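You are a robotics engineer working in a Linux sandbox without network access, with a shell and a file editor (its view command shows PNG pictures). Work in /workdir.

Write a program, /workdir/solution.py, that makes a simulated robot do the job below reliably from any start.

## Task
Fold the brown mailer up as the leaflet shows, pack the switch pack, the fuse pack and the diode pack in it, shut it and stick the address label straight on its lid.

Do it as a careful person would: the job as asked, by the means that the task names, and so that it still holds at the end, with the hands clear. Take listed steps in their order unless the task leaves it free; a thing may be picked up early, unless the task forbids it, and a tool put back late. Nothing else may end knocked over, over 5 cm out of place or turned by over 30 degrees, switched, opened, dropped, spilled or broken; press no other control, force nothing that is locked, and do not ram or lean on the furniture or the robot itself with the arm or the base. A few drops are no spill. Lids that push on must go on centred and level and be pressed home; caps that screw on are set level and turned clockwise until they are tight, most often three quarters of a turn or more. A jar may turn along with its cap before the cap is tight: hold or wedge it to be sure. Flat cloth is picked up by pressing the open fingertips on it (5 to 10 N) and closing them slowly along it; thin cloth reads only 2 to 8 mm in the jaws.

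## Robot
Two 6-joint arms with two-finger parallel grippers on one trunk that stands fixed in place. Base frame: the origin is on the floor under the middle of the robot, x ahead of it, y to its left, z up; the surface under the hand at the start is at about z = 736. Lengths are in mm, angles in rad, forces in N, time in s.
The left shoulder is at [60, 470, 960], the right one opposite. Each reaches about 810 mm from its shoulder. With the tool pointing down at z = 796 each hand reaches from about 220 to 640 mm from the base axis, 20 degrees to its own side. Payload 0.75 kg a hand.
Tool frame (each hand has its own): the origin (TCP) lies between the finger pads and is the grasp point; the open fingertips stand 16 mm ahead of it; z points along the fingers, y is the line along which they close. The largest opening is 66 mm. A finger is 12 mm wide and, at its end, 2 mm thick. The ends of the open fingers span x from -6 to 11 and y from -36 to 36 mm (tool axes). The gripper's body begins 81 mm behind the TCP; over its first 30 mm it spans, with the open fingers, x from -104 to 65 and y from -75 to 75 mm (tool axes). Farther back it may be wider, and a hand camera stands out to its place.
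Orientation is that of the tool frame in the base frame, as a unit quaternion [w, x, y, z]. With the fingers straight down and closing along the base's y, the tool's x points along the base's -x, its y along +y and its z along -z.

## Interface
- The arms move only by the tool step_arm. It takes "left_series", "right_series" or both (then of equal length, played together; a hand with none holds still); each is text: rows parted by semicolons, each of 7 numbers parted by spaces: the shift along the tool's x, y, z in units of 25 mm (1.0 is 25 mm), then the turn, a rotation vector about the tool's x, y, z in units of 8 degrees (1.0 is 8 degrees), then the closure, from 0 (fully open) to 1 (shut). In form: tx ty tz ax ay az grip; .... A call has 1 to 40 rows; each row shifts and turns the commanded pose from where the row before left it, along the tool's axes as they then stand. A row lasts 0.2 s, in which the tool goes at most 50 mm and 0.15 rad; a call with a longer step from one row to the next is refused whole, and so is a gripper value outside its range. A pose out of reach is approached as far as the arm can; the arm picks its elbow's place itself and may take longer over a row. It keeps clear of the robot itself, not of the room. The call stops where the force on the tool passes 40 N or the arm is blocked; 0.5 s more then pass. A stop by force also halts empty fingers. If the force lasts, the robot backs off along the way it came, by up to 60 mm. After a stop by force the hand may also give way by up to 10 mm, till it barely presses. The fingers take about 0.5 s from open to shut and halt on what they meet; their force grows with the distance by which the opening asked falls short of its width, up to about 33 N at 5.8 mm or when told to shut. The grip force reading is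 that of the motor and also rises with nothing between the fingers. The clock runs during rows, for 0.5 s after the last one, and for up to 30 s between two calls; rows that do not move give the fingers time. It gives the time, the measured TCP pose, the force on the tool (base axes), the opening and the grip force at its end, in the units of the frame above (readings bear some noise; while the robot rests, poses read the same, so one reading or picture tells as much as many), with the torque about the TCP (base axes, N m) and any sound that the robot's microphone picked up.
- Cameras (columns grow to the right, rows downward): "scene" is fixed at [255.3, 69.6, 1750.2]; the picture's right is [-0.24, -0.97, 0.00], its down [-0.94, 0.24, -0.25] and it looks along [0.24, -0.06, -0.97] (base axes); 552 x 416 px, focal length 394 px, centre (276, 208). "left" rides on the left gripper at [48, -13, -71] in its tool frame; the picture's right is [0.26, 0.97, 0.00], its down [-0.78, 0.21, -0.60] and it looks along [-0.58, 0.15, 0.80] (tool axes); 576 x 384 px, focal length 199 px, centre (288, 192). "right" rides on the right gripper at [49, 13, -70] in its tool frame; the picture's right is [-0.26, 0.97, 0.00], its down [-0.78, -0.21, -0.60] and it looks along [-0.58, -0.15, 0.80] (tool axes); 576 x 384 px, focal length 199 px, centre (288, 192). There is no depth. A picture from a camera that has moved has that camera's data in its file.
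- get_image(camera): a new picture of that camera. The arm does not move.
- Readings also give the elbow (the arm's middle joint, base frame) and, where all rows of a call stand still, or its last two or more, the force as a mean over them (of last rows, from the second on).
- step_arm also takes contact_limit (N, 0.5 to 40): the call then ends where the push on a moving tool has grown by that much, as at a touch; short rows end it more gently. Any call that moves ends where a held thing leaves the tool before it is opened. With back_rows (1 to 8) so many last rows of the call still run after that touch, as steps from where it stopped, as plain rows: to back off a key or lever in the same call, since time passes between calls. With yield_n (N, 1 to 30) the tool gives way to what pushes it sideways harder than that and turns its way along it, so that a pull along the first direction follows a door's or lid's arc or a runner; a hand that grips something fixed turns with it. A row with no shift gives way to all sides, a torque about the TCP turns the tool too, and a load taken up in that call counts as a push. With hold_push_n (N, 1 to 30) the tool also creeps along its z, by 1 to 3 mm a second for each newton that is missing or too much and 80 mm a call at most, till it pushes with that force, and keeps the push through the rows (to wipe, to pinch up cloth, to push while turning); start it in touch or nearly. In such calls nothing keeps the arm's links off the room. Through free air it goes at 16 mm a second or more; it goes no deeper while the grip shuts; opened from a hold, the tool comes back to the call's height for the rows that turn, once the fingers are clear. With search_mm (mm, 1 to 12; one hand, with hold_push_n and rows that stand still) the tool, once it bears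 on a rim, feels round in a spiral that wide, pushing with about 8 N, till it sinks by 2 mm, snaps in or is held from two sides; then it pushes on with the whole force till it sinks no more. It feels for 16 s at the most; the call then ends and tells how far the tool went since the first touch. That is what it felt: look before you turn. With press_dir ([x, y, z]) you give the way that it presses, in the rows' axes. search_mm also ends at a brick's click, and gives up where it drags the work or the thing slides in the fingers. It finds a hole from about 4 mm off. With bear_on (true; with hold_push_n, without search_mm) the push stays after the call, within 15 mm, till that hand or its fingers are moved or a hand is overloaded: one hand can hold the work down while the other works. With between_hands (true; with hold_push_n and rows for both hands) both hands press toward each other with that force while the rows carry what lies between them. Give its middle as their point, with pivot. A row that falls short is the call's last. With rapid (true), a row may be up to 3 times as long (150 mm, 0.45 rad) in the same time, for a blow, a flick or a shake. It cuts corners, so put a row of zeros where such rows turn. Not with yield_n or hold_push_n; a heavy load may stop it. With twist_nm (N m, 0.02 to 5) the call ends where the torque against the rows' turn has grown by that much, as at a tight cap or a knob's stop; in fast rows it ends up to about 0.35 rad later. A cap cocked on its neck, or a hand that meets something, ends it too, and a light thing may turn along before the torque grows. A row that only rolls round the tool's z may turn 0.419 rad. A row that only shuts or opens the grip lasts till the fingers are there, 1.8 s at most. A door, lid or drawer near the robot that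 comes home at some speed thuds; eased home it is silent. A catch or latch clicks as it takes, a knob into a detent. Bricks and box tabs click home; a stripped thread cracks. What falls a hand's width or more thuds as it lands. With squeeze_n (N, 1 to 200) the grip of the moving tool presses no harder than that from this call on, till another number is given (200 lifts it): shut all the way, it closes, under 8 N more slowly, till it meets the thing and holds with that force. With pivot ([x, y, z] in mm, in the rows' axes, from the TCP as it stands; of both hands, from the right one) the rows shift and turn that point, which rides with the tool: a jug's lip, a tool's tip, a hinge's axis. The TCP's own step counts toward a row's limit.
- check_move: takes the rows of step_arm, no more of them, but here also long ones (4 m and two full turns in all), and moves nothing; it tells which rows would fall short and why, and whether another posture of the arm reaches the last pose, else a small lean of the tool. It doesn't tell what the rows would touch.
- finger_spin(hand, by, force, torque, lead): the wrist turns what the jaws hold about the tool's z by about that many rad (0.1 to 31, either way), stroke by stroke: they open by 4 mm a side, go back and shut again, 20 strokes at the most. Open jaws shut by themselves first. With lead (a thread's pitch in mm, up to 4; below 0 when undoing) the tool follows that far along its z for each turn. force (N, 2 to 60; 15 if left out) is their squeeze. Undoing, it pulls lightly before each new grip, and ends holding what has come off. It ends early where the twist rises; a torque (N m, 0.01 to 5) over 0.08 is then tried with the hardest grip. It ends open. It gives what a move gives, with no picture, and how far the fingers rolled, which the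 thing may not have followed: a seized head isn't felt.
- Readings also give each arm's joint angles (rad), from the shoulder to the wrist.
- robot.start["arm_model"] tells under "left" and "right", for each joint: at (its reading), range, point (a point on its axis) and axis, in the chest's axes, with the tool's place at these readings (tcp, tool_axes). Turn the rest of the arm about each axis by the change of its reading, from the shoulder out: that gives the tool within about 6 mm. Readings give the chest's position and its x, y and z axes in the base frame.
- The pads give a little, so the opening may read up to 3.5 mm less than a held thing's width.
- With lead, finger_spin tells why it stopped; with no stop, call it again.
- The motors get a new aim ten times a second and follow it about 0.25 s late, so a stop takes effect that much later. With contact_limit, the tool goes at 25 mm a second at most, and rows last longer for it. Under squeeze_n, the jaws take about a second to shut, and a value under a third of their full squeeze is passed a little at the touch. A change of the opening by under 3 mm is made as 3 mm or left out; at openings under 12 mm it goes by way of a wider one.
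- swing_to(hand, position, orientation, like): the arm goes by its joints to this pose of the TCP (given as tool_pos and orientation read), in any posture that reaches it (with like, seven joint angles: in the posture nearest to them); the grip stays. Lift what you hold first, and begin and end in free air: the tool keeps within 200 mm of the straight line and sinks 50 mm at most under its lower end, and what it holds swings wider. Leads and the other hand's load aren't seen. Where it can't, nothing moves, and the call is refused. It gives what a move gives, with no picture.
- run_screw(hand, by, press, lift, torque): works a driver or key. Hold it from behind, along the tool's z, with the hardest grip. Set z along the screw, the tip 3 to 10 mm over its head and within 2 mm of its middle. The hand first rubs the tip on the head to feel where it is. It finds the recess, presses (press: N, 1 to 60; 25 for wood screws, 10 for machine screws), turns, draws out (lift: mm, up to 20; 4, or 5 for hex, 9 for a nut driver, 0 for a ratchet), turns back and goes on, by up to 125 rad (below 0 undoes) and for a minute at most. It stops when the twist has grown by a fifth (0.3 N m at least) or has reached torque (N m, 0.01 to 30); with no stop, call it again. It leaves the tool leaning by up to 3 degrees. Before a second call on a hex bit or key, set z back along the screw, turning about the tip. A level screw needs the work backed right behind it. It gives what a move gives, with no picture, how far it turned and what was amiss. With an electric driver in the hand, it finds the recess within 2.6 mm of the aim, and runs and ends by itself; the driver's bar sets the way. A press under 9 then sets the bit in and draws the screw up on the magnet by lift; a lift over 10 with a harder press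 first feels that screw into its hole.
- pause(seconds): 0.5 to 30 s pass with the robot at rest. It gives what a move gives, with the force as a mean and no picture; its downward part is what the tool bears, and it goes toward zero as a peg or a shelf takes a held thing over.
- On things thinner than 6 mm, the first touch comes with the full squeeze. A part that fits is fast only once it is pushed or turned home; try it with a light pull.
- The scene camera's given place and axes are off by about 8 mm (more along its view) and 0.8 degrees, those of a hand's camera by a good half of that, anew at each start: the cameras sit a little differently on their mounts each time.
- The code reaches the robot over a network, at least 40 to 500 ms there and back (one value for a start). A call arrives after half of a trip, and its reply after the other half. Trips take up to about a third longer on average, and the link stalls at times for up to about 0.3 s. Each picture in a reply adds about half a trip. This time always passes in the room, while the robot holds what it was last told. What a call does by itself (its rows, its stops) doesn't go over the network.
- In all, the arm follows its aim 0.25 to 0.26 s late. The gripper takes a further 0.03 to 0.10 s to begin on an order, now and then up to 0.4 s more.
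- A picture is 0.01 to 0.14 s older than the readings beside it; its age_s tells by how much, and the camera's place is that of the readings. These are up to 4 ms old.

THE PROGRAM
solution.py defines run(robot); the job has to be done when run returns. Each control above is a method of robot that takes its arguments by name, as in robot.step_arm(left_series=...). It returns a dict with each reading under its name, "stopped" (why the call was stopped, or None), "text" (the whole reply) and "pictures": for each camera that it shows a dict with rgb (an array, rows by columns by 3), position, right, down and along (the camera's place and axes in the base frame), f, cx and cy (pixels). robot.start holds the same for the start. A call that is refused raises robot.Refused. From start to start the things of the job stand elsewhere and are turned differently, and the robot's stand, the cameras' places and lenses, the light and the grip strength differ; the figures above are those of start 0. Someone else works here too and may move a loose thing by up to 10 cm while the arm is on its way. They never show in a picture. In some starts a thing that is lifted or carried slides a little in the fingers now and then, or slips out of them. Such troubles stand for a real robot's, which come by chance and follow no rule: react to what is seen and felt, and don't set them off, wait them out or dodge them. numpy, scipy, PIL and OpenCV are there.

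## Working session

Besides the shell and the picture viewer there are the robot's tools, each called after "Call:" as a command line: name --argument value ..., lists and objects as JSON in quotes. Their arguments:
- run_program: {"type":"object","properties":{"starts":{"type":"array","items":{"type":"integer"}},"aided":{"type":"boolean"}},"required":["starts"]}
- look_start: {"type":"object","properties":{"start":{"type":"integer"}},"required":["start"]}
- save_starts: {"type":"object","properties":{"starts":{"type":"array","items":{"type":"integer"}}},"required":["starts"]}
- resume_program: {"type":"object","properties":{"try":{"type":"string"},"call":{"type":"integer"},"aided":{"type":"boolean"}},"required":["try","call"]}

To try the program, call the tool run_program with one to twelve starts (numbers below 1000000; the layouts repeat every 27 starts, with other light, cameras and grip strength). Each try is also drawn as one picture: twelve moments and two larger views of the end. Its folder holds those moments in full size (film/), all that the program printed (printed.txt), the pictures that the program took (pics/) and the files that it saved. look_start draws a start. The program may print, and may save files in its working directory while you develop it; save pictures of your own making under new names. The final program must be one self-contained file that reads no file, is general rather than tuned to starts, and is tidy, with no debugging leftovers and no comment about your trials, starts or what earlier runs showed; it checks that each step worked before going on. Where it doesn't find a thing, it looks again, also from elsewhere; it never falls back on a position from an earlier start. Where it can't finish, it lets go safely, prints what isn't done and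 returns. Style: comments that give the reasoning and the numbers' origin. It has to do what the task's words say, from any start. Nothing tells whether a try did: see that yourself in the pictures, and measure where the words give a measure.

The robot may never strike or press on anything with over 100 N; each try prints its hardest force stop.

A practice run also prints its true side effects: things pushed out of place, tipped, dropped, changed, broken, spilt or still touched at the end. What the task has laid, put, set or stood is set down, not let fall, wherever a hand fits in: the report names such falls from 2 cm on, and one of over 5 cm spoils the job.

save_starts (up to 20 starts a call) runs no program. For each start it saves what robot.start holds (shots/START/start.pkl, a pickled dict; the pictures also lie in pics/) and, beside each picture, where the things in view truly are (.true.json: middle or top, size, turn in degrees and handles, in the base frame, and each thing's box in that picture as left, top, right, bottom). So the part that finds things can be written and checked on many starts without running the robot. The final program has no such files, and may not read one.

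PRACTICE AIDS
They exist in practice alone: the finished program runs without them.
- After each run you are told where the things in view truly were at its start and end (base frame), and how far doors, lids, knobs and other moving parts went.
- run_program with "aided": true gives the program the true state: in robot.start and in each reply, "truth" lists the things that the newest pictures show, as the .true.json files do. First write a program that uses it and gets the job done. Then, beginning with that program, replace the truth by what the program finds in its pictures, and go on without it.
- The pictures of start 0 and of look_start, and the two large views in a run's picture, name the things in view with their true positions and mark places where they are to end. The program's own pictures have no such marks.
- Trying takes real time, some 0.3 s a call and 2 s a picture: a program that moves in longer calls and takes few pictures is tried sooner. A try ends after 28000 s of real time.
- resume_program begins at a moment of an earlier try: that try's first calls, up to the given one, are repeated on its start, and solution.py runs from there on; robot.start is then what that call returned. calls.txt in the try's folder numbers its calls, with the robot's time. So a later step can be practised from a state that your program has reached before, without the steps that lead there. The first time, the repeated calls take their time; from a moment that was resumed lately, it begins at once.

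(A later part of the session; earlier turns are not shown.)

```bash
cd /workdir && cat dev/tr4.py dev/x_one.py dev/opts.py; ls runs | tail -8; ls runs/120*/ runs/120*/film runs/120*/pics | head -60; cd dev; python3 lab2.py 120; cat ../runs/120*/calls.txt | tail -50 | cut -c1-120
```

```text
"""tr4.py run first last : both fingertips in the TRUE mailer frame (yaw only), forces, widths, changed angles"""
import sys,pickle; sys.path.insert(0,'/workdir'); from solution import *
h=open(f'/workdir/runs/{sys.argv[1]}/log.pkl','rb'); a,b=map(int,sys.argv[2:4]); old={}
while True:
    try: e=pickle.load(h)
    except EOFError: break
    if not a<=e['n']<=b or e['call']=='get_image': continue
    m,A=e['true']; P=e['mailer'][0]; T=lying(*m['centre'][:2],P[2,3],m['yaw']); o=[]
    for n in ('left','right'):
        sent,q,sense,push,zero,trim,foot,mount=e['cmd'][n]
        rep=pose_of(Rotation.from_quat(np.roll(e[n+'_orientation'],-1)).as_matrix(),e[n+'_tool_pos'])
        tool=foot@forward(SHOULDER[n],backward(SHOULDER[n],rep)+zero); want=foot@forward(SHOULDER[n],q)
        I=lambda v:','.join('%d'%round(x) for x in v)
        if norm(apply(inverse(P)@tool,TIP))<300: o.append(f"{n[0]} {I(apply(inverse(P)@tool,TIP))} e{I(rotate(inverse(P),apply(tool,TIP)-apply(want,TIP)))} f{I(rotate(inverse(P),e[n+'_wrist_force']))} w{e[n+'_gripper_width']:.0f}")
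    D=inverse(P)@T
    print(e['n'],f"M{I(D[:2,3])},{m['centre'][2]-P[2,3]:.0f}/{yaw_of(D):.0f}/{m['tilt']:.0f}",*o,*[f'{SHORT[k]}{v:.0f}' for k,v in A.items() if old and abs(v-old[k])>1.5]); old=A
# repeats just the next step(s), with a fine trace; PICS = take both hand pictures every so many rows
exec(open('/workdir/dev/x_job.py').read().split('def main')[0])
exec(open('/workdir/dev/opts.py').read())
def main(robot):
    b=begin(robot,Job)
    if 'FINE' in globals(): fine(FINE,ROWS)
    elif ROWS: fine('perform',ROWS); globals()['_perform']=Handler.perform
    if PICS and 'MOCK' not in globals():
        play=Rig.play
        def p(s,c):
            for i in range(0,len(c),ROWS):
                play(s,c[i:i+ROWS])
                if len(c)>20 and CALL_ROWS==ROWS: [s.view(a) for a in s.arms]
        Rig.play=lambda s,c: p(s,c) if CALL_ROWS==ROWS else play(s,c)
    for i in range(COUNT):
        st=b.steps_left()
        try: st[0].action() if st[0].action else b.fold(st[0],st[1:])
        except Setback as e: log('SETBACK',e); b.recover()
    save(b,'')
ROWS=3; PICS=1; COUNT=1
113_start39
114_start45
115_start29
116_start29
117_start44
118_start29
119_start44
120_start44
runs/120_start44/:
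calls.txt
film
film.png
log.pkl
log.txt
pics
printed.txt
solution.py
state_713.gz
state_745.gz

runs/120_start44/film:
00_1398s.png
01_1473s.png
02_1473s.png
03_1493s.png
04_1493s.png
05_1494s.png
06_1494s.png
07_1534s.png
08_1534s.png
09_1541s.png
10_1541s.png
11_1574s.png

runs/120_start44/pics:
773_right.json
773_right.png
781_scene.json
781_scene.png
782_left.json
782_left.png
783_scene.json
783_scene.png
799_left.json
799_left.png
801_scene.json
801_scene.png
802_right.json
802_right.png
804_scene.json
804_scene.png
805_right.json
805_right.png
120_start44|119:-2/27 M0|127:-0/27 M-0|113:-1/28 M-0|117:-0/27 M-0|93:-1/27 M-0|104:-0/27 M-0|96:-0/28 M-0|84:-0/27 M-0|71:3/6 M-2|70:-0/3 M-5|69:-0/3 M-5|70:-0/3 M-5|69:-0/3 M-5|70:-0/3 M-5|64:-0/3 M-5|64:5/3 M0
704 1451.0 s step_arm
705 1452.4 s step_arm
706 1461.2 s step_arm
707 1463.9 s step_arm
708 1466.0 s step_arm
709 1470.8 s step_arm
710 1472.7 s step_arm
711 1472.8 s get_image
712 1473.1 s get_image
713 1473.5 s get_image
714 1479.0 s step_arm
715 1480.3 s step_arm
716 1481.8 s step_arm
717 1483.5 s step_arm
718 1486.3 s step_arm
719 1488.4 s step_arm
720 1493.2 s step_arm
721 1493.4 s get_image
722 1493.7 s get_image
723 1494.4 s get_image
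724 1495.9 s step_arm
725 1497.0 s step_arm
726 1498.1 s step_arm
727 1499.6 s step_arm
728 1500.7 s step_arm
729 1501.8 s step_arm
730 1504.0 s step_arm
731 1507.3 s step_arm
732 1514.1 s step_arm
733 1515.4 s step_arm
734 1516.9 s step_arm
735 1518.6 s step_arm
736 1519.7 s step_arm
737 1525.3 s step_arm
738 1527.4 s step_arm
739 1527.6 s get_image
740 1533.3 s step_arm
741 1533.5 s get_image
742 1533.8 s get_image
743 1540.7 s step_arm
744 1540.9 s get_image
745 1541.2 s get_image
746 1543.0 s step_arm
747 1544.5 s step_arm
748 1546.2 s step_arm
749 1547.3 s step_arm
750 1556.2 s step_arm
751 1564.9 s step_arm
752 1569.6 s step_arm
753 1574.4 s step_arm
```

```bash
cd /workdir && cat src/30_kinematics.py; sed -n 1,110p src/55_strokes.py
```

```text
# ---------------------------------------------------------------------------
# The arms' kinematics and shape
# ---------------------------------------------------------------------------
# Six joints: waist, shoulder, elbow, forearm roll, wrist pitch, tool roll.  At
# zero the arm points straight up.  The lengths
# follow from the joints' places in robot.start["arm_model"].

UPPER_ARM, FOREARM, HAND = 305.85, 300.0, 199.7
JOINT_AXES = Z, Y, Y, Z, Y, Z
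SHOULDER = {'left': np.array([60.0, 470.0, 960.0]), 'right': np.array([60.0, -470.0, 960.0])}
# The joints' ranges less a margin.  The wrist pitch stays well above zero and
# the elbow bent, because the robot's own solver loses its way at both.
JOINT_LOW = np.array([-2.6, -1.2, 0.3, -2.95, 0.3, -2.95])
JOINT_HIGH = np.array([2.6, 1.37, 2.7, 2.95, 2.1, 2.95])

OPEN = 66.0
# A fingertip is a chisel edge at this z of the tool, between these two x.
TIP_Z, TIP_X = 15.5, (-1.0, 8.5)
TIP = np.array([np.mean(TIP_X), 0.0, TIP_Z])
FINGER_TAPER = 0.38  # how much thicker a finger gets per mm from its tip


def link_frames(shoulder, q):
    """The frames of the six joints and, last, of the tool."""
    frames = [shift(shoulder)]
    for j, (axis, length) in enumerate(zip(JOINT_AXES, (0, 0, UPPER_ARM, FOREARM, 0, 0))):
        frames.append(frames[-1] @ shift(length * Z) @ turn(axis, np.degrees(q[..., j])))
    return frames[1:] + [frames[-1] @ shift(HAND * Z)]


def forward(shoulder, q):
    return link_frames(shoulder, q)[-1]


def backward(shoulder, tool):
    """Joints for a tool pose, elbow up and wrist pitch positive.  Out of reach,
    the elbow comes out straight, which is outside its allowed range."""
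    wrist = apply(tool, -HAND * Z) - shoulder
    cos_elbow = np.clip((dot(wrist, wrist) - UPPER_ARM ** 2 - FOREARM ** 2) / (2 * UPPER_ARM * FOREARM), -1, 1)
    waist, elbow = np.arctan2(wrist[..., 1], wrist[..., 0]), np.arccos(cos_elbow)
    lift = (np.arctan2(norm(wrist[..., :2]), wrist[..., 2])
            - np.arctan2(FOREARM * np.sin(elbow), UPPER_ARM + FOREARM * cos_elbow))
    forearm = (turn(Z, np.degrees(waist)) @ turn(Y, np.degrees(lift + elbow)))[..., :3, :3]
    m = np.swapaxes(forearm, -1, -2) @ tool[..., :3, :3]
    return np.stack([waist, lift, elbow, np.arctan2(m[..., 1, 2], m[..., 0, 2]),
                     np.arccos(np.clip(m[..., 2, 2], -1, 1)), np.arctan2(m[..., 2, 1], -m[..., 2, 0])], -1)


def joint_margin(q):
    """How far (rad) the nearest joint is from its end.  The wrist bends less toward
    the side of the big camera, which would meet the forearm."""
    camera_side = 2.1 - 0.55 * np.clip(-1.3 * np.cos(q[..., 5]), 0, 1) - q[..., 4]
    return np.minimum(np.minimum(q - JOINT_LOW, JOINT_HIGH - q).min(-1), camera_side)


def trunk_gap(shoulder, tool):
    """The robot keeps the centre line of an arm 222 mm from the base's axis.  This is how much farther it is."""
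    wrist = apply(tool, -HAND * Z)
    points = [shoulder + share * (wrist - shoulder) for share in (0.7, 0.85, 1)]
    return norm(np.array(points + [apply(tool, -HAND / 2 * Z), tool[..., :3, 3]]) * LEVEL).min(0) - 222


def shut_hand():
    """Balls (x, y, z, radius in the tool frame) that fill the shut hand, and how they move as it opens."""
    balls = []
    for back in (3, 8, 15, 24, 36, 52, 70):  # each finger is a wedge that widens from its tip
        r = min(1 + 0.21 * back, 14)
        balls += [(x, side * 0.95 * r, TIP_Z - back, r) for side in (-1, 1)
                  for x in (TIP_X[0] - 0.4 * back + r, TIP_X[1] + 0.24 * back - r)]
    opening = np.sign(balls) * [0, 0.5, 0, 0]
    balls += [(x, y, -90, 15) for x in (-10, 10) for y in (-63, 63)]  # the ends of the fingers' rail
    balls += [(0, y, -95, 24) for y in (-36, 36)]
    balls += [(52, 0, -84, 19), (-80, 0, -112, 32)]  # the two cameras
    balls += [(-4, 0, -112, 38), (0, 0, -158, 36), (0, 0, -HAND, 42)]  # motors and wrist
    return np.array(balls, float), np.pad(opening, ((0, len(balls) - len(opening)), (0, 0)))


SHUT_HAND, OPENING = shut_hand()
# The fingers' tips, middles and roots and the hand's body; they suffice for coarse checks.
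SPARSE = np.r_[4, 7, 16, 19, 24:39]


def hand_balls(gap, which=slice(None)):
    return SHUT_HAND[which] + np.multiply.outer(gap, OPENING[which])


def moved_balls(pose, balls):
    centres = balls[..., :3] @ np.swapaxes(pose[..., :3, :3], -1, -2) + pose[..., None, :3, 3]
    return np.concatenate([centres, np.broadcast_to(balls[..., 3:], centres.shape[:-1] + (1,))], -1)


FOREARM_BALLS = np.array([(0, 0, z, 40) for z in (0, 60, 120, 180, 240)], float)


def balls_apart(a, b):
    """The least gap between two sets of balls."""
    gaps = norm(a[..., :, None, :3] - b[..., None, :, :3]) - a[..., :, None, 3] - b[..., None, :, 3]
    return gaps.min((-1, -2))
# ---------------------------------------------------------------------------
# Strokes: what a hand does, told in the mailer's frame
# ---------------------------------------------------------------------------
# A stroke can be made in many ways, with the hand leaning this way or that.
# All of them are worked out together, so that the arms can take their pick.

DOWN = turn(Y, 180)
BOTH = (1, -1)
ALL_ROUND = np.arange(0, 360, 15)
UPPER_ROLLS = (90, 135, 180, 225, 270)
TIPPING = 28.0  # lifting the front wall by that much leaves room for a fingertip under the sides

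# axes: the tool's orientation.  spot: where it touches, on the flat blank.  finger: the
# one that touches (+-1, along the tool's y).  follow: the share of a panel's turn that the tool makes too.
Ways = namedtuple('Ways', 'axes spot finger follow cost')
# A pose on a stroke, for each way.  shape is how the mailer is bent by then;
# the hand has to be clear of all its panels but those named in touching.
Key = namedtuple('Key', 'tool gap shape touching speed push wait', defaults=((), 60.0, NO_PUSH, 0.0))


def leaning(azimuth, elevation, roll):
    """The orientation that has the wrist in this direction from the tip.  At roll 180
    the big camera is uppermost; at 90 the finger +1 is, at 270 the finger -1."""
    return turn(Z, azimuth) @ turn(Y, 90 - np.asarray(elevation)) @ DOWN @ turn(Z, -np.asarray(roll))


def all_ways(spots, azimuths, elevations, rolls, fingers=(1,), follows=(0,)):
    spot, azimuth, elevation, roll, finger, follow = map(np.array, zip(*itertools.product(
        spots, azimuths, elevations, rolls, fingers, follows)))
    return Ways(leaning(azimuth, elevation, roll), spot.astype(float), finger, follow, np.zeros(len(spot)))


def some(ways, index):
    return Ways(*(values[index] for values in ways))


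def fingertip(finger, gap):
    return TIP + np.multiply.outer(finger, Y) * gap / 2


def touching(axes, finger, gap, point, toward):
    """The tool pose in which the fingertip's corner that leads in this direction is at the point."""
    lead = np.clip(8 * rotate(inverse(axes), toward), -1, 1)
    return placed(axes, fingertip(finger, gap) + lead * (np.ptp(TIP_X) / 2, 0 if gap else 1.5, 0), point)


def backed_off(key, back=30.0, up=12.0):
    return key._replace(tool=shift(up * Z) @ key.tool @ shift(-back * Z), speed=100.0, push=NO_PUSH, wait=0.0)


class Stroke:
    """The ways in which keys_for(shape, ways) leaves the hand clear of table and mailer.
    The first two keys are free of the card; the third touches it or takes hold.
    Each of the variants gives other angles that some hinges may take meanwhile.
    toll(arm, ways, stations) gives further costs, by station and way."""

    def __init__(self, shape, ways, keys_for, variants=(), picking=False, toll=None):
        self.keys_for, self.picking, self.toll = keys_for, picking, toll
        keys = keys_for(shape, ways)
        room, alive = np.full((2, len(ways.cost)), np.inf), np.arange(len(ways.cost))
        varied = [key._replace(shape=key.shape.bent(angles)) for key in keys[2:] for angles in variants]
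        for key in keys[len(keys) // 2:] + keys[:len(keys) // 2] + varied:
            hand = hand_balls(key.gap)
            balls = moved_balls(key.tool[alive], hand)
            gaps = np.minimum(key.shape.distance(balls[..., :3], [n for n in NAMES if n not in key.touching]) - hand[:, 3],
                              1.5 * (balls[..., 2] - hand[:, 3]))
            # The farther from the tips, the less sure is a ball's place relative to the card.
            # The first key is reached at speed and before a close look.
            shares = (gaps - 10) / 6 if key is keys[0] else (gaps + 1) / (np.minimum(0.17 * (TIP_Z - hand[:, 2]), 20) + 1)
            room[:, alive] = np.minimum(room[:, alive], [part.min(1) for part in np.split(shares, [20], 1)])
            alive = alive[room[:, alive].min(0) > 0.3]
        # A finger that brushes the card does less harm than the hand's body.
        self.ways = some(ways._replace(cost=ways.cost + [2, 5] @ np.maximum([[1.0], [1.25]] - room, 0) ** 2), alive)
        self.keys = [key._replace(tool=key.tool[alive]) for key in keys]

    def keeping(self, index):
        """A copy with only these ways."""
        kept = copy.copy(self)
        kept.ways, kept.keys = some(self.ways, index), [key._replace(tool=key.tool[index]) for key in self.keys]
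        return kept

    def thinned(self, count):
        """A copy with no more than that many ways, cheap ones by preference."""
        return self.keeping(np.argsort(self.ways.cost + np.random.default_rng(0).uniform(0, 3, len(self.ways.cost)))[:count])

    def single(self, index, shape):
        """The keys of one way, for the mailer's shape as it is known now."""
        return [key._replace(tool=key.tool[0]) for key in self.keys_for(shape, some(self.ways, [index]))]


def pressing(shape, spots, variants=(), push=-18 * Z, elevations=(43, 54, 68)):
    """The shut fingertips come down on one of these spots (in the mailer's frame)."""
    def keys_for(shape, ways):
        on = Key(touching(ways.axes, 1, 0, ways.spot, -Z), 0, shape, speed=12, push=push, wait=0.2)
        return [backed_off(on, 20, 25), backed_off(on, 0, 6), on]

    return Stroke(shape, all_ways(spots, ALL_ROUND[::2], elevations, UPPER_ROLLS), keys_for, variants)


def bearing_down(shape, name, force):
    """The shut fingers lie across the hinge at the top of this panel and press it down."""
    def keys_for(shape, ways):
        tool = touching(ways.axes, 1, 0, apply(shape.frame[name], ways.spot) + (MID + 10 * FINGER_TAPER) * Z, -Z) @ shift(10 * Z)
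        on = Key(tool, 0, shape, speed=12, push=-force * Z, wait=1.0)
        return [backed_off(on, 20, 25), backed_off(on, 0, 7), on._replace(push=on.push / 2), on, backed_off(on, 0, 7), backed_off(on, 20, 25)]

    azimuths = heading(PANELS[name].outward) + np.arange(-45, 46, 15)
    return Stroke(shape, all_ways(spots_on(name, 0, (-15, 0, 15), MID), azimuths, (14, 22, 30), UPPER_ROLLS), keys_for)
```

```bash
cd /workdir/dev && python3 tr4.py 120_start44 775 806; python3 - <<'E'
import sys; sys.path[:0]=['/workdir']
from lib import *; from lp import entries
for n,e in entries('120_start44').items():
    t={x['name']:x for x in e.get('truth') or []}
    if 'address label' in t and n>780:
        l=t['address label']; P=e['mailer'][0]; print(n,e['call'],apply(inverse(P),l['centre']).round(1),round(float(wrap(l['yaw']-yaw_of(P),180)),1),l.get('tilt'), {k:v for k,v in l.items() if k not in('name','centre','yaw','tilt','box','size')} if n==790 else '')
E
cat x_job.py; grep -n "def fine" -A22 aid.py
```

```text
def main(robot):
    b=begin(robot,Job); b.work(); b.finish(); log('DONE',f'{time.time()-SPY.t0:.0f}s real')
30:def fine(name,rows=8):
31-    """log the true angles every few rows of this method"""
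32-    f=getattr(Handler,name)
33-    def g(b,*a,**k):
34-        global CALL_ROWS
35-        CALL_ROWS=rows; take=Rig.take; seen=[SPY.angles()]; o=[]
36-        def t(s,r):
37-            take(s,r); A=SPY.angles(); d={n:v for n,v in A.items() if abs(v-seen[0].get(n,0))>2.5}
38-            if d: seen[0].update(d); m=SPY.truth['brown mailer']; o.append(' '.join(f'{SHORT[k]}{v:.0f}' for k,v in d.items())+(f" T{m['tilt']:.0f}" if m['tilt']>1.5 else ''))
39-        Rig.take=t
40-        try: return f(b,*a,**k)
41-        finally:
42-            CALL_ROWS=40; Rig.take=take
43-            if o: log(name,'|'.join(o))
44-    setattr(Handler,name,g)
45-def _rec(b,*a,f=Job.recover):
46-    save(b,''); INFO[:]=[]; f(b,*a)
47-    if INFO: log('recover',*INFO)
48-Job.recover=_rec
49-def tpk(b,n):
50-    t=SPY.truth.get('address label' if n=='label' else n)
51-    return f"{apply(inverse(b.mailer.pose),t['centre']).round().astype(int).tolist()}/{wrap(t['yaw']-yaw_of(b.mailer.pose),180):.0f}/{t.get('tilt',0):.0f}".replace(' ','') if t else ''
52-INFO=[]
```

View /workdir/runs/120_start44/film.png

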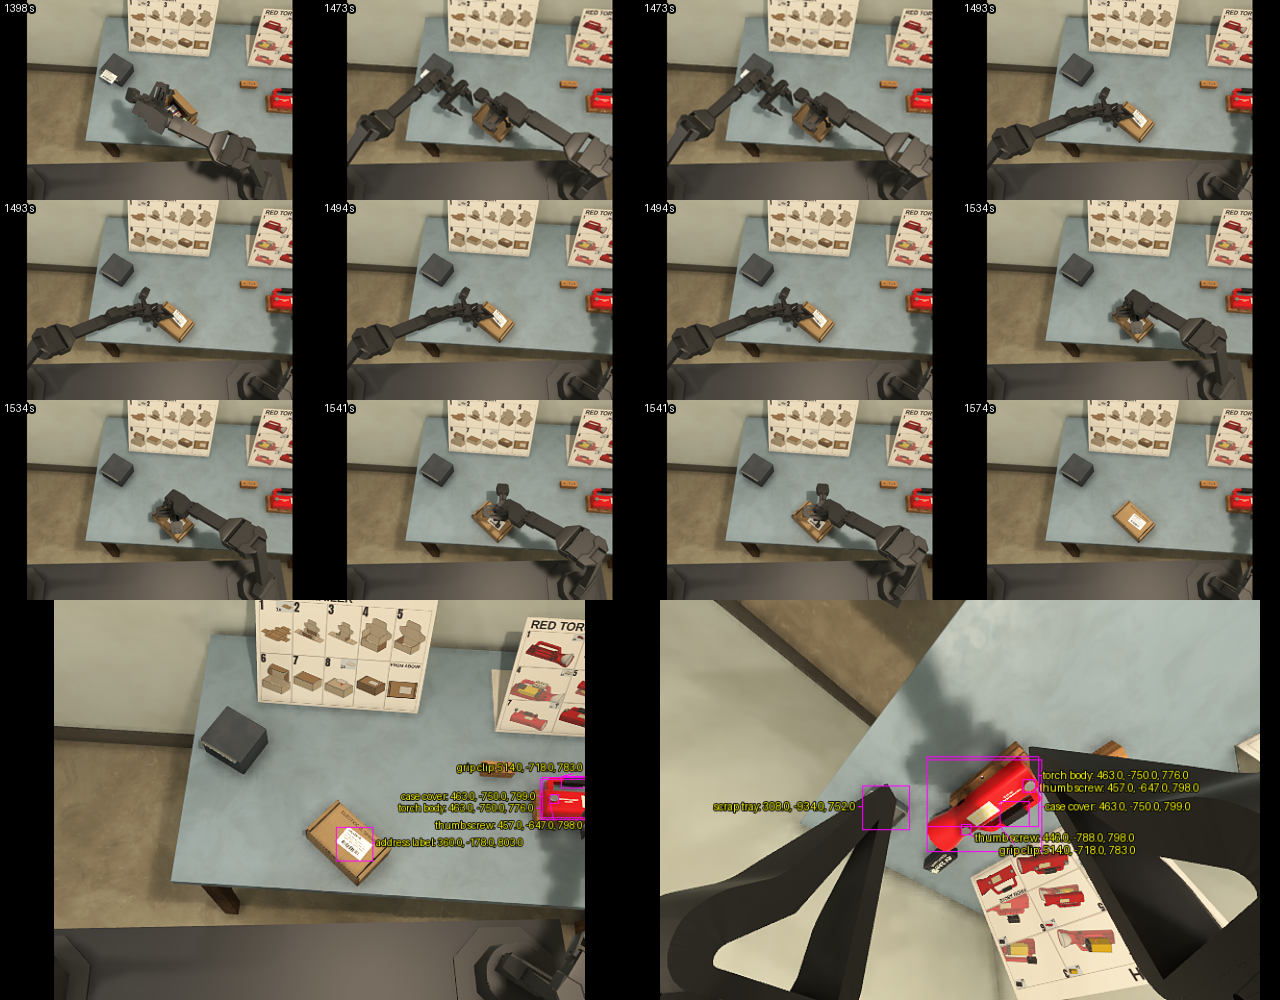

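```bash
cd /workdir/dev && python3 tr4.py 120_start44 720 740; python3 - <<'E'
import sys; sys.path[:0]=['/workdir']
from lib import *; from lp import entries
for n,e in entries('120_start44').items():
    t={x['name']:x for x in e.get('truth') or []}
    if 'address label' in t and 719<n<741 and e['call']=='step_arm':
        l=t['address label']; P=e['mailer'][0]; print(n,apply(inverse(P),l['centre']).round(1),round(float(wrap(l['yaw']-yaw_of(P),180)),1),l.get('tilt'), {k:v for k,v in l.items() if k not in('name','centre','yaw','tilt','box')} if n==730 else '')
E
```

```text
720 M-3,3,2/0/0 l -2,-5,132 e0,0,2 f-3,-8,5 w0
724 M-2,2,2/-0/0 l 0,-5,139 e1,1,10 f4,16,-8 w0
725 M-2,2,2/-0/0 l -1,-8,125 e0,-2,-4 f-1,-2,3 w0
726 M-2,2,2/-0/0 l -1,-6,129 e0,0,0 f0,7,-8 w0
727 M-2,2,2/-0/0 l -1,-8,105 e0,-2,-5 f-1,-5,5 w0
728 M-2,2,2/-0/0 l -2,-6,115 e-1,0,6 f0,3,-7 w0
729 M-2,2,2/-0/0 l -3,-6,109 e-2,0,-1 f-2,-8,6 w0
730 M-2,2,2/-0/0 l -2,-6,96 e-1,0,-1 f-3,-7,6 w0
731 M-2,2,2/-2/0 l -7,-12,71 e-1,-1,1 f-1,-6,7 w0
732 M-2,2,2/-5/0 l -8,-13,68 e-1,-1,-2 f0,-5,6 w0 r 45,18,111 e2,1,0 f-1,2,4 w0
733 M-2,2,2/-5/0 l -8,-13,68 e-1,-1,-2 f1,-4,6 w0 r 45,18,111 e1,0,0 f-2,2,5 w0
734 M-2,2,2/-5/0 l -8,-13,68 e-1,-1,-2 f0,-5,7 w0 r 41,13,73 e1,1,0 f-3,2,4 w0
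735 M-2,2,2/-5/0 l -8,-13,68 e-1,-1,-2 f0,-4,6 w0 r 42,12,67 e2,1,0 f-2,4,16 w0
736 M-2,2,2/-5/0 l -8,-13,68 e-1,-1,-2 f-2,-5,7 w0 r 42,12,67 e2,1,0 f-8,4,8 w0
737 M-3,3,2/-5/0 l -56,-62,122 e0,2,4 f4,14,-8 w14 r 42,12,67 e2,1,0 f-6,4,7 w0
738 M-3,3,2/-5/0 l -56,-62,122 e0,2,4 f3,13,-6 w14 r 47,19,112 e1,1,1 f2,-2,-9 w0
740 M-3,3,2/-5/0 r 14,-3,108 e0,0,-2 f14,0,-1 w0
720 [ 18.9   8.2 118.7] -1.9 27 
724 [ 19.8   8.8 126.7] -0.2 27 
725 [ 18.2   6.1 112.7] -1.2 28 
726 [ 18.4   8.9 116.7] -0.2 27 
727 [19.6  6.  92.7] -1.2 27 
728 [ 17.6   8.2 103.7] -0.2 27 
729 [17.6  8.2 95.7] -0.2 28 
730 [18.4  8.9 83.7] -0.2 27 {'size': [70.0, 46.0, 0.0], 'foot_top_z': [804.0, 843.0]}
731 [15.2  3.5 70.7] 2.8 6 
732 [15.8  2.7 69.7] -0.2 3 
733 [15.8  2.7 68.7] -0.2 3 
734 [15.8  2.7 69.7] -0.2 3 
735 [15.   2.  68.7] -0.2 3 
736 [15.   2.  69.7] -0.2 3 
737 [13.6  2.2 63.7] -0.2 3 
738 [13.6  2.2 63.7] -0.2 3 
740 [13.6  2.2 63.7] -0.2 3 
```

```bash
cd /workdir && cat src/40_vision.py
```

```text
# ---------------------------------------------------------------------------
# Seeing the mailer
# ---------------------------------------------------------------------------


def camera_pose(picture):
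    axes = Rotation.from_matrix(np.c_[picture['right'], picture['down'], picture['along']])
    return pose_of(axes.as_matrix(), picture['position'])


def table_colour(picture):
    """The table is the coldest large surface in the room; it serves as the grey card."""
    rgb = cv2.GaussianBlur(np.asarray(picture['rgb'], np.float32), (0, 0), 1.5).reshape(-1, 3)
    rgb = rgb[rgb.min(1) > 55]
    warmth = np.log(rgb[:, 0] / rgb[:, 2])
    usual = np.percentile(warmth, 6)
    for _ in range(3):
        like = abs(warmth - usual) < 0.05
        usual = np.median(warmth[like])
    return np.median(rgb[like], 0)


class View:
    """A picture, the pose of its camera and what its colours mean.
    Colours are divided by the table's, which takes out the camera's cast."""

    def __init__(self, picture, pose, table):
        self.pose = pose
        self.focal = picture['f']
        self.centre = np.array([picture['cx'], picture['cy']]) - 0.5
        self.rgb = cv2.GaussianBlur(np.asarray(picture['rgb'], np.float32), (0, 0), 0.6) / table
        self.grey = self.rgb.mean(2)
        red, green, blue = np.moveaxis(np.log(cv2.GaussianBlur(self.rgb, (0, 0), 0.6) + 0.02), 2, 0)
        # Colour ratios hardly change in shadow.  Warmth is 0 for the table, 0.12 for
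        # the feeder, 0.22 for the robot, 0.5 for the floor and 0.63 for the card.
        self.warmth, self.tint = red - blue, green - (red + blue) / 2
        self.card = (abs(self.warmth - 0.7) < 0.2) & (abs(self.tint - 0.03) < 0.08) & (self.grey > 0.2)
        self.table = (abs(self.warmth) < 0.11) & (abs(self.tint) < 0.07) & (self.grey > 0.4)
        # This mix is zero on card however it is lit, and 1 on the table.  Being linear,
        # it has its steepest slope right on a blurred edge, which a ratio would not.
        self.not_card = (self.rgb[..., 2] - 0.52 * self.rgb[..., 0]) / 0.48

    @property
    def eye(self):
        return self.pose[:3, 3]

    def project(self, points):
        local = (points - self.eye) @ self.pose[:3, :3]
        return self.centre + self.focal * local[..., :2] / np.maximum(local[..., 2:], 1e-3)

    def ground(self, pixels, height):
        """Where the rays through these pixels reach that height."""
        pixels = (np.asarray(pixels, float) - self.centre) / self.focal
        ray = rotate(self.pose, np.concatenate([pixels, np.ones_like(pixels[..., :1])], -1))
        return self.eye + ray * (height - self.eye[2]) / np.minimum(ray[..., 2:], -1e-3)

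    @cached_property
    def features(self):
        """By pixel: whether it is card, whether it is table, and the three terms of the structure
        tensor.  That is taken of the logarithm, so that an edge counts as much in shadow as in light."""
        right, down = (cv2.Sobel(np.log(self.rgb + 0.15), -1, *order, scale=1 / 8) for order in ((1, 0), (0, 1)))
        tensor = np.dstack([(a * b).mean(2) for a, b in ((right, right), (right, down), (down, down))])
        return np.float32(np.dstack([self.card, self.table, cv2.GaussianBlur(tensor, (0, 0), 0.9)]))


def sample(image, pixels):
    """The image's values at these pixels; beyond its border they are 0."""
    shape = pixels.shape[:-1] + image.shape[2:]
    if not pixels.size:
        return np.zeros(shape)
    grid = np.float32(np.clip(pixels, -9, 9999)).reshape(-1, *pixels.shape[-2:])
    return cv2.remap(np.asarray(image, np.float32), grid, None, cv2.INTER_LINEAR).reshape(shape)


Edges = namedtuple('Edges', 'panel point pixel normal slope behind')


def visible_edges(view, mailer):
    """The panels' edges that the view should show.

    normal points out of the panel in the picture, slope is how the edge moves
    along it (px per mm) when its point moves, behind is the panel that shows
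    beyond the edge (-1: none).
    """
    frames = mailer.frames[EDGE_PANEL]
    middle, out, face = apply(frames, EDGE_POINT), rotate(frames, EDGE_NORMAL), frames[:, :3, 2]
    to_eye = unit(view.eye - middle)
    # Where the cut face shows, the outline is made by its far rim.
    point = middle - MID * face * np.sign(dot(face, to_eye) * dot(out, to_eye))[:, None]
    across = unit(np.cross(np.cross(face, out), to_eye))
    across *= np.sign(dot(across, out))[:, None]
    pixel = view.project(point)
    jacobian = np.stack([view.project(point + 0.01 * axis) - pixel for axis in (X, Y, Z)], -1) / 0.01
    tangent = unit(np.einsum('nij,nj->ni', jacobian, np.cross(face, out)))
    normal = tangent[:, ::-1] * [1, -1]
    slope = np.einsum('ni,nij->nj', normal, jacobian)
    sign = np.sign(dot(slope, across))[:, None]
    margin = MID + 2.5 / np.maximum(abs(dot(slope, across)), 0.05)
    _, covered = mailer.cast(view.eye, middle - out)
    behind, depth = mailer.cast(view.eye, middle + across * margin[:, None])
    keep = ((covered > -2) & (depth > -3 * margin) & (abs(dot(face, to_eye)) > 0.05)
            & (pixel > 3).all(1) & (pixel < 2 * view.centre - 3).all(1) & (dot(to_eye, view.pose[:3, 2]) < -0.3))
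    return Edges(*(a[keep] for a in (EDGE_PANEL, point, pixel, normal * sign, slope * sign, behind)))


def outline_offsets(view, mailer, reach):
    """The edges of card against table that are found within reach (px), and how far off they lie."""
    edges = visible_edges(view, mailer)
    edges = Edges(*(a[edges.behind < 0] for a in edges))
    steps = np.arange(-reach - 3, reach + 3.1, 0.5)
    line = edges.pixel[:, None] + edges.normal[:, None] * steps[:, None]
    value, card, table = (sample(image, line) for image in (view.not_card, view.card, view.table))
    rise = value[:, 8:-4] - value[:, 4:-8]
    proper = (card[:, :-12] + card[:, 2:-10] > 0.5) & (table[:, 12:] > 0.5)
    best = np.clip((rise * proper).argmax(1), 1, rise.shape[1] - 2)
    before, peak, after = (rise[np.arange(len(best)), best + k] for k in (-1, 0, 1))
    found = proper[np.arange(len(best)), best] & (peak > 0.12) & (peak >= np.maximum(before, after))
    offset = steps[6:-6][best] + 0.25 * (after - before) / np.maximum(2 * peak - before - after, 1e-6)
    return Edges(*(a[found] for a in edges)), offset[found]


def edge_wrenches(edges, frame):
    """How far (px) each edge moves per unit of a twist given in this frame."""
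    point, slope = apply(inverse(frame), edges.point), edges.slope @ frame[:3, :3]
    return np.c_[np.cross(point, slope), slope]


def robust_step(jacobian, offset, scale, stiffness, drift):
    """One least-squares step that heeds outliers little.  The unknowns are held
    to their first values by the stiffness matrix and have drifted from them."""
    step = np.zeros(len(drift))
    for _ in range(4):
        weight = 1 / (1 + ((offset - jacobian @ step) / scale) ** 2)
        information = jacobian.T @ (jacobian * weight[:, None])
        step = np.linalg.solve(information + stiffness, jacobian.T @ (weight * offset) - stiffness @ drift)
    return step, information


def fit_camera(view, mailer, reaches=(14, 10, 6, 4, 2, 2)):
    """Move the view's camera until the mailer's outline fits.  Gives the information
    matrix of the camera's twist and the number of edge points that fit."""
    stiffness = np.diag(np.repeat([0.05, 30.0], 3) ** -2)
    for reach in reaches:
        edges, offset = outline_offsets(view, mailer, reach)
        step, information = robust_step(-edge_wrenches(edges, view.pose), offset, reach / 5, stiffness, np.zeros(6))
        view.pose = view.pose @ nudge(step)
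    return information, (abs(offset) < 0.7).sum()


def best_match(view, evidence, draw, size, near, spread, yaws, cell, method):
    """Slide the templates draw(yaw, ticks), size wide, over a level plan of the evidence,
    within the spread of the point near.  Gives the best score and its pose."""
    half, slack = int(size / 2 / cell), int(spread / cell)
    ticks = cell * np.arange(-half - slack, half + slack + 1)
    plan = sample(evidence, view.project(near + np.stack(np.meshgrid(ticks, ticks, [0.0]), -1)[:, :, 0]))
    found = []
    for yaw in yaws:
        template = draw(yaw, ticks[slack:len(ticks) - slack]).astype(np.float32)
        _, score, _, corner = cv2.minMaxLoc(cv2.matchTemplate(plan, template, method))
        found.append((score, *ticks[np.add(corner, half)], yaw))
    score, x, y, yaw = max(found)
    return score, lying(near[0] + x, near[1] + y, near[2], yaw)


def search(view, mailer, spread, yaws, cell=5.0):
    """Find the mailer, in its present shape, by its silhouette.  Gives the score (up to 1) and the mailer."""
    near = mailer.pose[:3, 3]

    def draw(yaw, ticks):
        trial = mailer.at(lying(*near, yaw))
        shape = np.zeros((len(ticks),) * 2, np.uint8)
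        for name in NAMES:
            corners = (view.ground(view.project(trial.corners(name)), near[2]) - near)[:, :2]
            cv2.fillPoly(shape, [np.rint(np.clip((corners - ticks[0]) / cell, -999, 999)).astype(np.int32)], 1)
        # Card is expected inside the silhouette and table in a band round it.
        template = 2.0 * shape - cv2.dilate(shape, np.ones((9, 9)))
        return template / abs(template).sum()

    score, pose = best_match(view, 1.0 * view.card - view.table, draw, 660, near, spread, yaws, cell, cv2.TM_CCORR)
    return score, mailer.at(pose)
```

```bash
cd /workdir/dev && python3 lab2.py 106 107 | cut -c1-260; python3 lab.py 106; python3 lab.py 107
```

```text
106_start30
106_start32|104:-0/30 M1|104:-2/30 M1|83:-2/26 M1|71:1/6 M-2|71:1/5 M-3|71:1/5 M-4|71:1/4 M-4|70:-0/2 M-4|70:-0/1 M-4|64:1/3 M-4
106_start33|234:-6/51 M0|102:-4/27 M0|110:-1/27 M0|101:-1/28 M0|80:2/21 M0|90:0/25 M0|80:1/22 M0|81:0/24 M0|69:0/3 M-5|64:0/3 M-4
106_start36
106_start37|104:-1/31 M1|102:-2/31 M1|82:-1/25 M1|69:-2/3 M-0|69:-1/3 M-0|63:-1/3 M-0|63:0/3 M1
106_start38|64:3/3 M-1|64:4/3 M-0
106_start42
106_start46|104:-3/28 M0|108:-1/28 M-0|105:-1/28 M-0|81:1/22 M-0|84:-0/28 M-0|82:-0/24 M-0|69:-0/3 M-1|65:-0/3 M-1
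106_start47|64:-0/3 M-1|64:1/3 M-0
106_start48|105:-4/32 M-0|104:-4/32 M-0|83:-3/28 M-0|83:-2/27 M-0|70:-3/2 M-1|69:-3/3 M-1|64:-3/3 M-1|64:-1/3 M1
107_start28|251:-8/39 M-0|108:-6/28 M-0|106:-2/28 M-0|103:-2/28 M-0|80:1/23 M-0|82:-0/25 M-0|70:2/6 M-1|70:1/4 M-2|69:-1/0 M-4|68:-1/3 M-4|69:-1/3 M-4|65:-1/3 M-4
107_start29|94:-67/86 M177|111:1/26 M180
107_start30|100:-5/28 M0|99:-1/30 M0|80:1/20 M0|81:1/21 M0|81:1/22 M0|70:0/3 M-1|69:0/3 M-1|65:0/3 M-1
107_start36|63:-1/3 M0|63:-1/3 M-0|63:-0/3 M1
107_start39|101:-6/31 M1|104:1/32 M0|104:0/31 M0|83:2/26 M0|69:1/3 M-2|64:2/3 M-1
107_start40|106:-0/28 M-0|65:0/3 M0|65:1/3 M0
107_start41
107_start43|64:-1/3 M-5|64:4/3 M-0
107_start44
107_start45|65:1/3 M-0
107_start49
107_start50|103:-3/28 M0
106_start32 [15.6  0.3 63. ] yaw 5.0 tilt 3 est err 4.5
106_start33 [15.6 -0.3 63. ] yaw 4.0 tilt 3 est err 3.9
106_start37 [17.7  0.7 62. ] yaw -1.0 tilt 3 est err -1.2
106_start38 [15.6  1.1 62. ] yaw 4.0 tilt 3 est err 0.4
106_start46 [18.4 -0.3 63. ] yaw 1.0 tilt 3 est err 1.0
106_start47 [17.5  2.4 63. ] yaw 1.0 tilt 3 est err 0.0
106_start48 [15.6  4.2 63. ] yaw -2.0 tilt 3 est err -0.5
107_start28 [17.7 -0.4 64. ] yaw 3.0 tilt 3 est err 4.3
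107_start30 [14.2  1.2 63. ] yaw 1.0 tilt 3 est err 0.9
107_start36 [19.1 -1.4 63. ] yaw -1.0 tilt 3 est err -0.8
107_start39 [19.8  0.7 62. ] yaw 3.0 tilt 3 est err 0.6
107_start40 [13.9  0.2 63. ] yaw 1.0 tilt 3 est err -0.2
107_start43 [14.8  2.6 63. ] yaw 4.0 tilt 3 est err 0.1
107_start45 [17.7  1.5 63. ] yaw 1.0 tilt 3 est err 0.5
107_start50 [ 14.4  -3.2 102. ] yaw -3.0 tilt 28 est err -0.0
```

```bash
cd /workdir && grep -n "def spot_closely" -B62 -A25 src/50_room.py
```

```text
1-# ---------------------------------------------------------------------------
2-# The other things on the table
3-# ---------------------------------------------------------------------------
4-
5-PACKS = {'switch pack': (56.0, 40.0), 'fuse pack': (52.0, 32.0), 'diode pack': (58.0, 36.0)}
6-PACK_HEIGHT = 16.0
7-LABEL = (70.0, 46.0)
8-LABEL_HEIGHT = 75.5
9-# The label lies on its feeder's front edge; the feeder's middle is this far along the label's y.
10-FEEDER, FEEDER_BEHIND = (120.0, 120.0), 60.0
11-
12-# How things look from above: rectangles round one middle, with colours divided by the table's.
13-WHITE = (1.6, 1.4, 1.25)
14-LOOKS = {name: [(size, colour), (np.multiply(size, (0.89, 0.74)), WHITE)] for (name, size), colour
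15-         in zip(PACKS.items(), ((0.35, 0.6, 1.05), (1.5, 0.35, 0.27), (0.5, 0.9, 0.48)))}
16-LOOKS['label'] = [(LABEL, WHITE)]
17-ON_TABLE, ON_FEEDER, ON_CARD = (1.0, 1.0, 1.0), (0.5, 0.47, 0.45), (0.9, 0.62, 0.42)
18-SURE = 0.6  # a thing's picture correlates with its looks by more than this, and nothing else does
19-
20-
21-def hues(rgb, brightness):
22-    """Two colour ratios and the brightness, with the given weight; all are 0 on the table."""
23-    red, green, blue = np.moveaxis(rgb, 2, 0)
24-    grey = rgb.mean(2)
25-    return np.dstack([(red - blue) / (grey + 0.1), (2 * green - red - blue) / (grey + 0.1), brightness * (grey - 1)])
26-
27-
28-def spot(view, name, ground, near, spread, yaws, cell):
29-    """Find a pack or the label by its looks on a ground of this colour; near is at the height of its top.
30-    Gives the correlation and the pose of its top."""
31-    width, brightness = (100, 3.0) if name == 'label' else (80, 0.4)
32-
33-    def draw(yaw, ticks):
34-        local = apply(turn(Z, -yaw), np.stack(np.meshgrid(ticks, ticks, [0.0]), -1)[:, :, 0])
35-        rgb = np.full(local.shape, ground)
36-        for size, colour in LOOKS[name]:
37-            inside = (np.divide(size, 2) - abs(local[..., :2])).min(-1)
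38-            rgb += (colour - rgb) * np.clip(inside / cell + 0.5, 0, 1)[..., None]
39-        return hues(cv2.GaussianBlur(rgb, (0, 0), 0.8), brightness)
40-
41-    return best_match(view, hues(view.rgb, brightness), draw, width, np.asarray(near), spread, yaws, cell,
42-                      cv2.TM_CCOEFF_NORMED)
43-
44-
45-def spot_loose(view, name, table_z):
46-    """The same anywhere on the table.  The label's feeder faces the robot."""
47-    if name in PACKS:
48-        return spot(view, name, ON_TABLE, (480, 0, table_z + PACK_HEIGHT), 390, range(0, 180, 10), 3)
49-    return spot(view, name, ON_FEEDER, (560, 100, table_z + LABEL_HEIGHT), 280, range(-175, 0, 5), 3)
50-
51-
52:def spot_closely(view, name, ground, guess, spread=25.0, turns=24):
53-    """The same for a thing whose pose is roughly known; it need not lie level."""
54-    score, view = 0.0, copy.copy(view)
55-    for spread, yaws, cell in ((spread, range(-turns, turns + 1, 4), 2.0), (3.0, np.arange(-4, 4.1, 0.5), 0.7)):
56-        eye, view.pose = view.pose, inverse(guess) @ view.pose
57-        score, found = spot(view, name, ground, np.zeros(3), spread, yaws, cell)
58-        guess, view.pose = guess @ found, eye
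59-    return score, guess
60-
61-
62-def disc(radius):
63-    return cv2.getStructuringElement(cv2.MORPH_ELLIPSE, (2 * int(radius) + 1,) * 2)
64-
65-
66-def morph(mask, operation, radius):
67-    return cv2.morphologyEx(mask.astype(np.uint8), operation, disc(radius)) > 0
68-
69-
70-def rectangle_corners(size, z=0.0):
71-    return np.array([(-1, -1, 1), (1, -1, 1), (1, 1, 1), (-1, 1, 1)]) * [size[0] / 2, size[1] / 2, z]
72-
73-
74-class Room:
75-    """What hands and mailer have to keep clear of, as plan views with a height each.
76-
77-    A thing's picture, cast on the table from the scene camera, covers its true
```

```bash
cd /workdir/dev && cat lp.py; cat > lab3.py <<'E'
import sys,glob; sys.path[:0]=['/workdir']
from lib import *; from lp import entries
def tool_of(e,n):
    sent,q,sense,push,zero,trim,foot,mount=e['cmd'][n]
    rep=pose_of(Rotation.from_quat(np.roll(e[n+'_orientation'],-1)).as_matrix(),e[n+'_tool_pos'])
    return foot@forward(SHOULDER[n],backward(SHOULDER[n],rep)+zero)
def flat(l,tool):
    u=unit(tool[:3,2]*LEVEL); v=np.cross(Z,u); x=np.array([cosd(l['yaw']),sind(l['yaw']),0])
    return float(heading(dot(x,u)/cosd(l.get('tilt',0))*u+dot(x,v)*v))
if __name__=='__main__':
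  for d in sum([sorted(glob.glob(f'/workdir/runs/{a}*')) for a in sys.argv[1:]],[]):
    o=[];last=None
    for n,e in entries(d.split('/')[-1]).items():
        t={x['name']:x for x in e.get('truth') or []}
        if 'address label' in t and 'brown mailer' in t and e['call']=='step_arm' and e['mailer']:
            m,l=t['brown mailer'],t['address label']; P=e['mailer'][0]; p=apply(inverse(P),l['centre'])
            if norm(p[:2])<80 and p[2]<140:
                tool=min((tool_of(e,k) for k in SHOULDER),key=lambda T:T[2,2]<-.6 or norm(T[:3,3]-l['centre'])>100)
                if not o: o.append(f"az{wrap(heading(tool[:3,2])-yaw_of(P)):.0f}"); P0=yaw_of(P)
                s=f"{p[2]:.0f}:{wrap(flat(l,tool)-P0,180):.1f} M{wrap(m['yaw']-P0):.1f}"
                if s[3:]!=last: o.append(s)
                last=s[3:]
    if o: print(d[-11:],*o,sep='|')
E
python3 lab3.py 104 105 106 107 117 118 119 120 | cut -c1-250; ls ../runs/107_start28/pics | tail -30 | tr '\n' ' '; df -h /workdir | tail -1
```

```text
import pickle
def entries(run):
    h=open(f'/workdir/runs/{run}/log.pkl','rb'); E={}
    while True:
        try: e=pickle.load(h)
        except Exception: return E
        E[e['n']]=e
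745_right.json 745_right.png 747_scene.json 747_scene.png 748_right.json 748_right.png 749_left.json 749_left.png 756_scene.json 756_scene.png 757_right.json 757_right.png 767_scene.json 767_scene.png 768_left.json 768_left.png 769_right.json 769_right.png 781_scene.json 781_scene.png 782_left.json 782_left.png 783_scene.json 783_scene.png 797_left.json 797_left.png 799_scene.json 799_scene.png 800_right.json 800_right.png /dev/vda        252G   14G   68G  18% /Traceback (most recent call last):
  File "/workdir/dev/lab3.py", line 13, in <module>
    for n,e in entries(d.split('/')[-1]).items():
               ~~~~~~~^^^^^^^^^^^^^^^^^^
  File "/workdir/dev/lp.py", line 3, in entries
    h=open(f'/workdir/runs/{run}/log.pkl','rb'); E={}
FileNotFoundError: [Errno 2] No such file or directory: '/workdir/runs/104_start35/log.pkl'
```

```bash
cd /workdir/dev && python3 lab3.py 106 107 117 118 119 120 | cut -c1-250
```

```text
106_start32|az31|104:3.1 M0.6|104:1.2 M0.6|83:0.2 M0.6|71:0.7 M-2.4|71:0.7 M-3.4|71:0.7 M-4.4|71:0.6 M-4.4|70:-0.4 M-4.4|64:0.6 M-4.4
106_start33|az47|102:-0.5 M0.2|110:2.5 M0.2|101:2.8 M0.2|80:4.2 M0.2|90:3.0 M0.2|80:3.4 M0.2|81:2.8 M0.2|69:0.3 M-4.8|64:0.3 M-3.8|64:0.2 M-3.8
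106_start37|az45|104:3.2 M0.8|102:2.2 M0.8|82:1.6 M0.8|69:-2.2 M-0.2|69:-1.2 M-0.2|63:-1.3 M-0.2
106_start38|az112|64:3.0 M-1.0
106_start46|az46|104:0.9 M0.3|108:2.9 M0.3|81:3.5 M0.3|84:3.9 M0.3|82:2.9 M0.3|69:0.3 M-0.7
106_start47|az-104|64:-0.1 M-1.2
106_start48|az45|105:0.7 M-0.0|83:0.5 M-0.0|83:1.3 M-0.0|70:-3.0 M-1.0|64:-3.1 M-1.0
107_start28|az46|108:-2.8 M-0.3|106:1.2 M-0.3|80:3.1 M-0.3|82:2.5 M-0.3|70:1.9 M-1.3|70:0.8 M-2.3|69:-1.3 M-4.3
107_start29|az-134|94:55.5 M176.9|111:1.0 M176.9
107_start30|az47|100:-1.2 M0.3|99:3.4 M0.3|80:3.1 M0.3|81:3.3 M0.3|81:3.5 M0.3|70:0.4 M-0.7|65:0.3 M-0.7
107_start36|az78|63:-0.9 M0.1|63:-0.8 M0.1|63:0.2 M1.1
107_start39|az46|101:-1.9 M0.8|104:6.4 M0.8|104:5.1 M0.8|83:5.8 M0.8|69:1.8 M-1.2|64:2.8 M-0.2
107_start40|az31|106:2.7 M-0.3|65:-0.3 M-0.3|65:0.7 M-0.3|65:0.6 M-0.3
107_start43|az-69|64:-0.9 M-4.9
107_start45|az-49|65:0.5 M-0.5
107_start50|az31|103:0.3 M0.0
117_start44|az45|107:1.2 M0.1|117:2.2 M0.1|100:2.4 M0.1|111:2.2 M0.1|102:2.4 M0.1|115:3.2 M0.1|81:3.3 M0.1|93:3.2 M0.1|79:3.7 M0.1|89:2.9 M0.1|77:4.4 M0.1|90:3.2 M0.1|80:2.9 M0.1|70:0.1 M-3.9|69:0.1 M-4.9|64:0.1 M-3.9
118_start29|az46|103:2.7 M0.4|103:1.0 M0.4|83:1.2 M0.4|71:0.5 M-2.6|70:-1.6 M-4.6|69:-2.5 M-5.6|64:-2.6 M-5.6
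120_start44|az45|119:1.4 M0.1|127:3.4 M0.1|113:2.7 M0.1|117:3.4 M0.1|93:2.4 M0.1|104:3.4 M0.1|96:3.7 M0.1|84:3.4 M0.1|71:3.3 M-1.9|70:0.1 M-4.9
```

```bash
cd /workdir/dev && cat > lab4.py <<'E'
import sys,glob,json; sys.path[:0]=['/workdir']
from lib import *; from lp import entries; from lab3 import *
from PIL import Image
import pickle
out=[]
for d in sum([sorted(glob.glob(f'/workdir/runs/{a}*')) for a in sys.argv[1:]],[]):
    E=entries(d.split('/')[-1])
    for n,e in E.items():
        t={x['name']:x for x in e.get('truth') or []}
        if 'address label' in t and e['call']=='get_image' and e['mailer']:
            l=t['address label']; P=e['mailer'][0]; p=apply(inverse(P),l['centre'])
            if norm(p[:2])<80 and 90<p[2]<140: print(d[-11:],n,{k:str(v)[:40] for k,v in e.items() if not k.startswith(('left','right'))} if not out else e.get('args')); out.append(1)
E
python3 lab4.py 107_start28 120; sed -n 1,29p aid.py | cut -c1-220; cat spy.py 2>/dev/null | cut -c1-200 | head -50
```

```text
107_start28 752 {'stopped': 'None', 'text': 'taken', 'taken': '', 'truth': "[{'name': 'brown mailer', 'centre': [411", 'n': '752', 'call': 'get_image', 'camera': 'scene', 'cmd': "{'left': (array([[-9.95915129e-01, -3.09", 'mailer': '(array([[-6.65304851e-01,  7.46571801e-0', 'true': "({'name': 'brown mailer', 'centre': [411"}
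107_start28 753 None
107_start28 754 None
120_start44 721 None
120_start44 722 None
120_start44 723 None
def errs(b):
    if not SPY.truth: return ''
    T=SPY.angles(); M=b.mailer.angles; f=lambda A,n:A.get(n,0)+(A.get(PANELS[n].parent,0) if 'inner' in n else 0)
    e=' '.join(f'{SHORT[n]}{f(M,n)-f(T,n):+.0f}' for n in NAMES if 'top' not in n and abs(f(M,n)-f(T,n))>8); m=SPY.truth['brown mailer']
    d=norm(b.mailer.corners('bottom').mean(0)[:2]-m['centre'][:2]); y=wrap(yaw_of(b.mailer.pose)-m['yaw'])
    return e+(f' d{d:.0f}/{y:.0f}' if d>11 or abs(y)>4 else '')
LAST=['']
def show_look(b,r,*a,**k):
    e=errs(b); key=re.sub(r'[-+0-9]','',e)
    if e and key!=LAST[0]: INFO.append(f'ERR{SPY.n}[{e}]')
    LAST[0]=key
    return f'{len(a)} fit{r:.0f} {ps(b.mailer.pose)} {astr(b.mailer.angles)} | {e}'
trace(Bench,'look',show_look)
trace(Bench,'fit_arms',lambda b,r,s:f'{len(s)} sightings')
trace(Handler,'drag',lambda b,r,parts,track:ps(track[-1]))
trace(Handler,'engage',lambda b,r,*a,**k:' '.join(map(wstr,r)))
def begin(robot,cls):
    global B
    if robot.start['time']>1:
        B=b=cls.__new__(cls); b.rig=Rig.__new__(Rig); b.rig.robot=Spy(robot); b.rig.left,b.rig.right=b.rig.arms=[Arm.__new__(Arm) for _ in range(2)]; load(b)
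    else:
        B=b=cls(Spy(robot))
        b.set_up(); save(b,'cal')
    return b
def run(robot):
    try: main(robot)
    except Exception: log(' < '.join(f'{f.name}:{f.lineno}' for f in traceback.extract_tb(sys.exc_info()[2])[::-1]),repr(sys.exc_info()[1]))
    raise SystemExit('test')
trace(Handler,'tow',lambda b,r,parts,track:wstr(parts[0])+ps(track[-1]))
```

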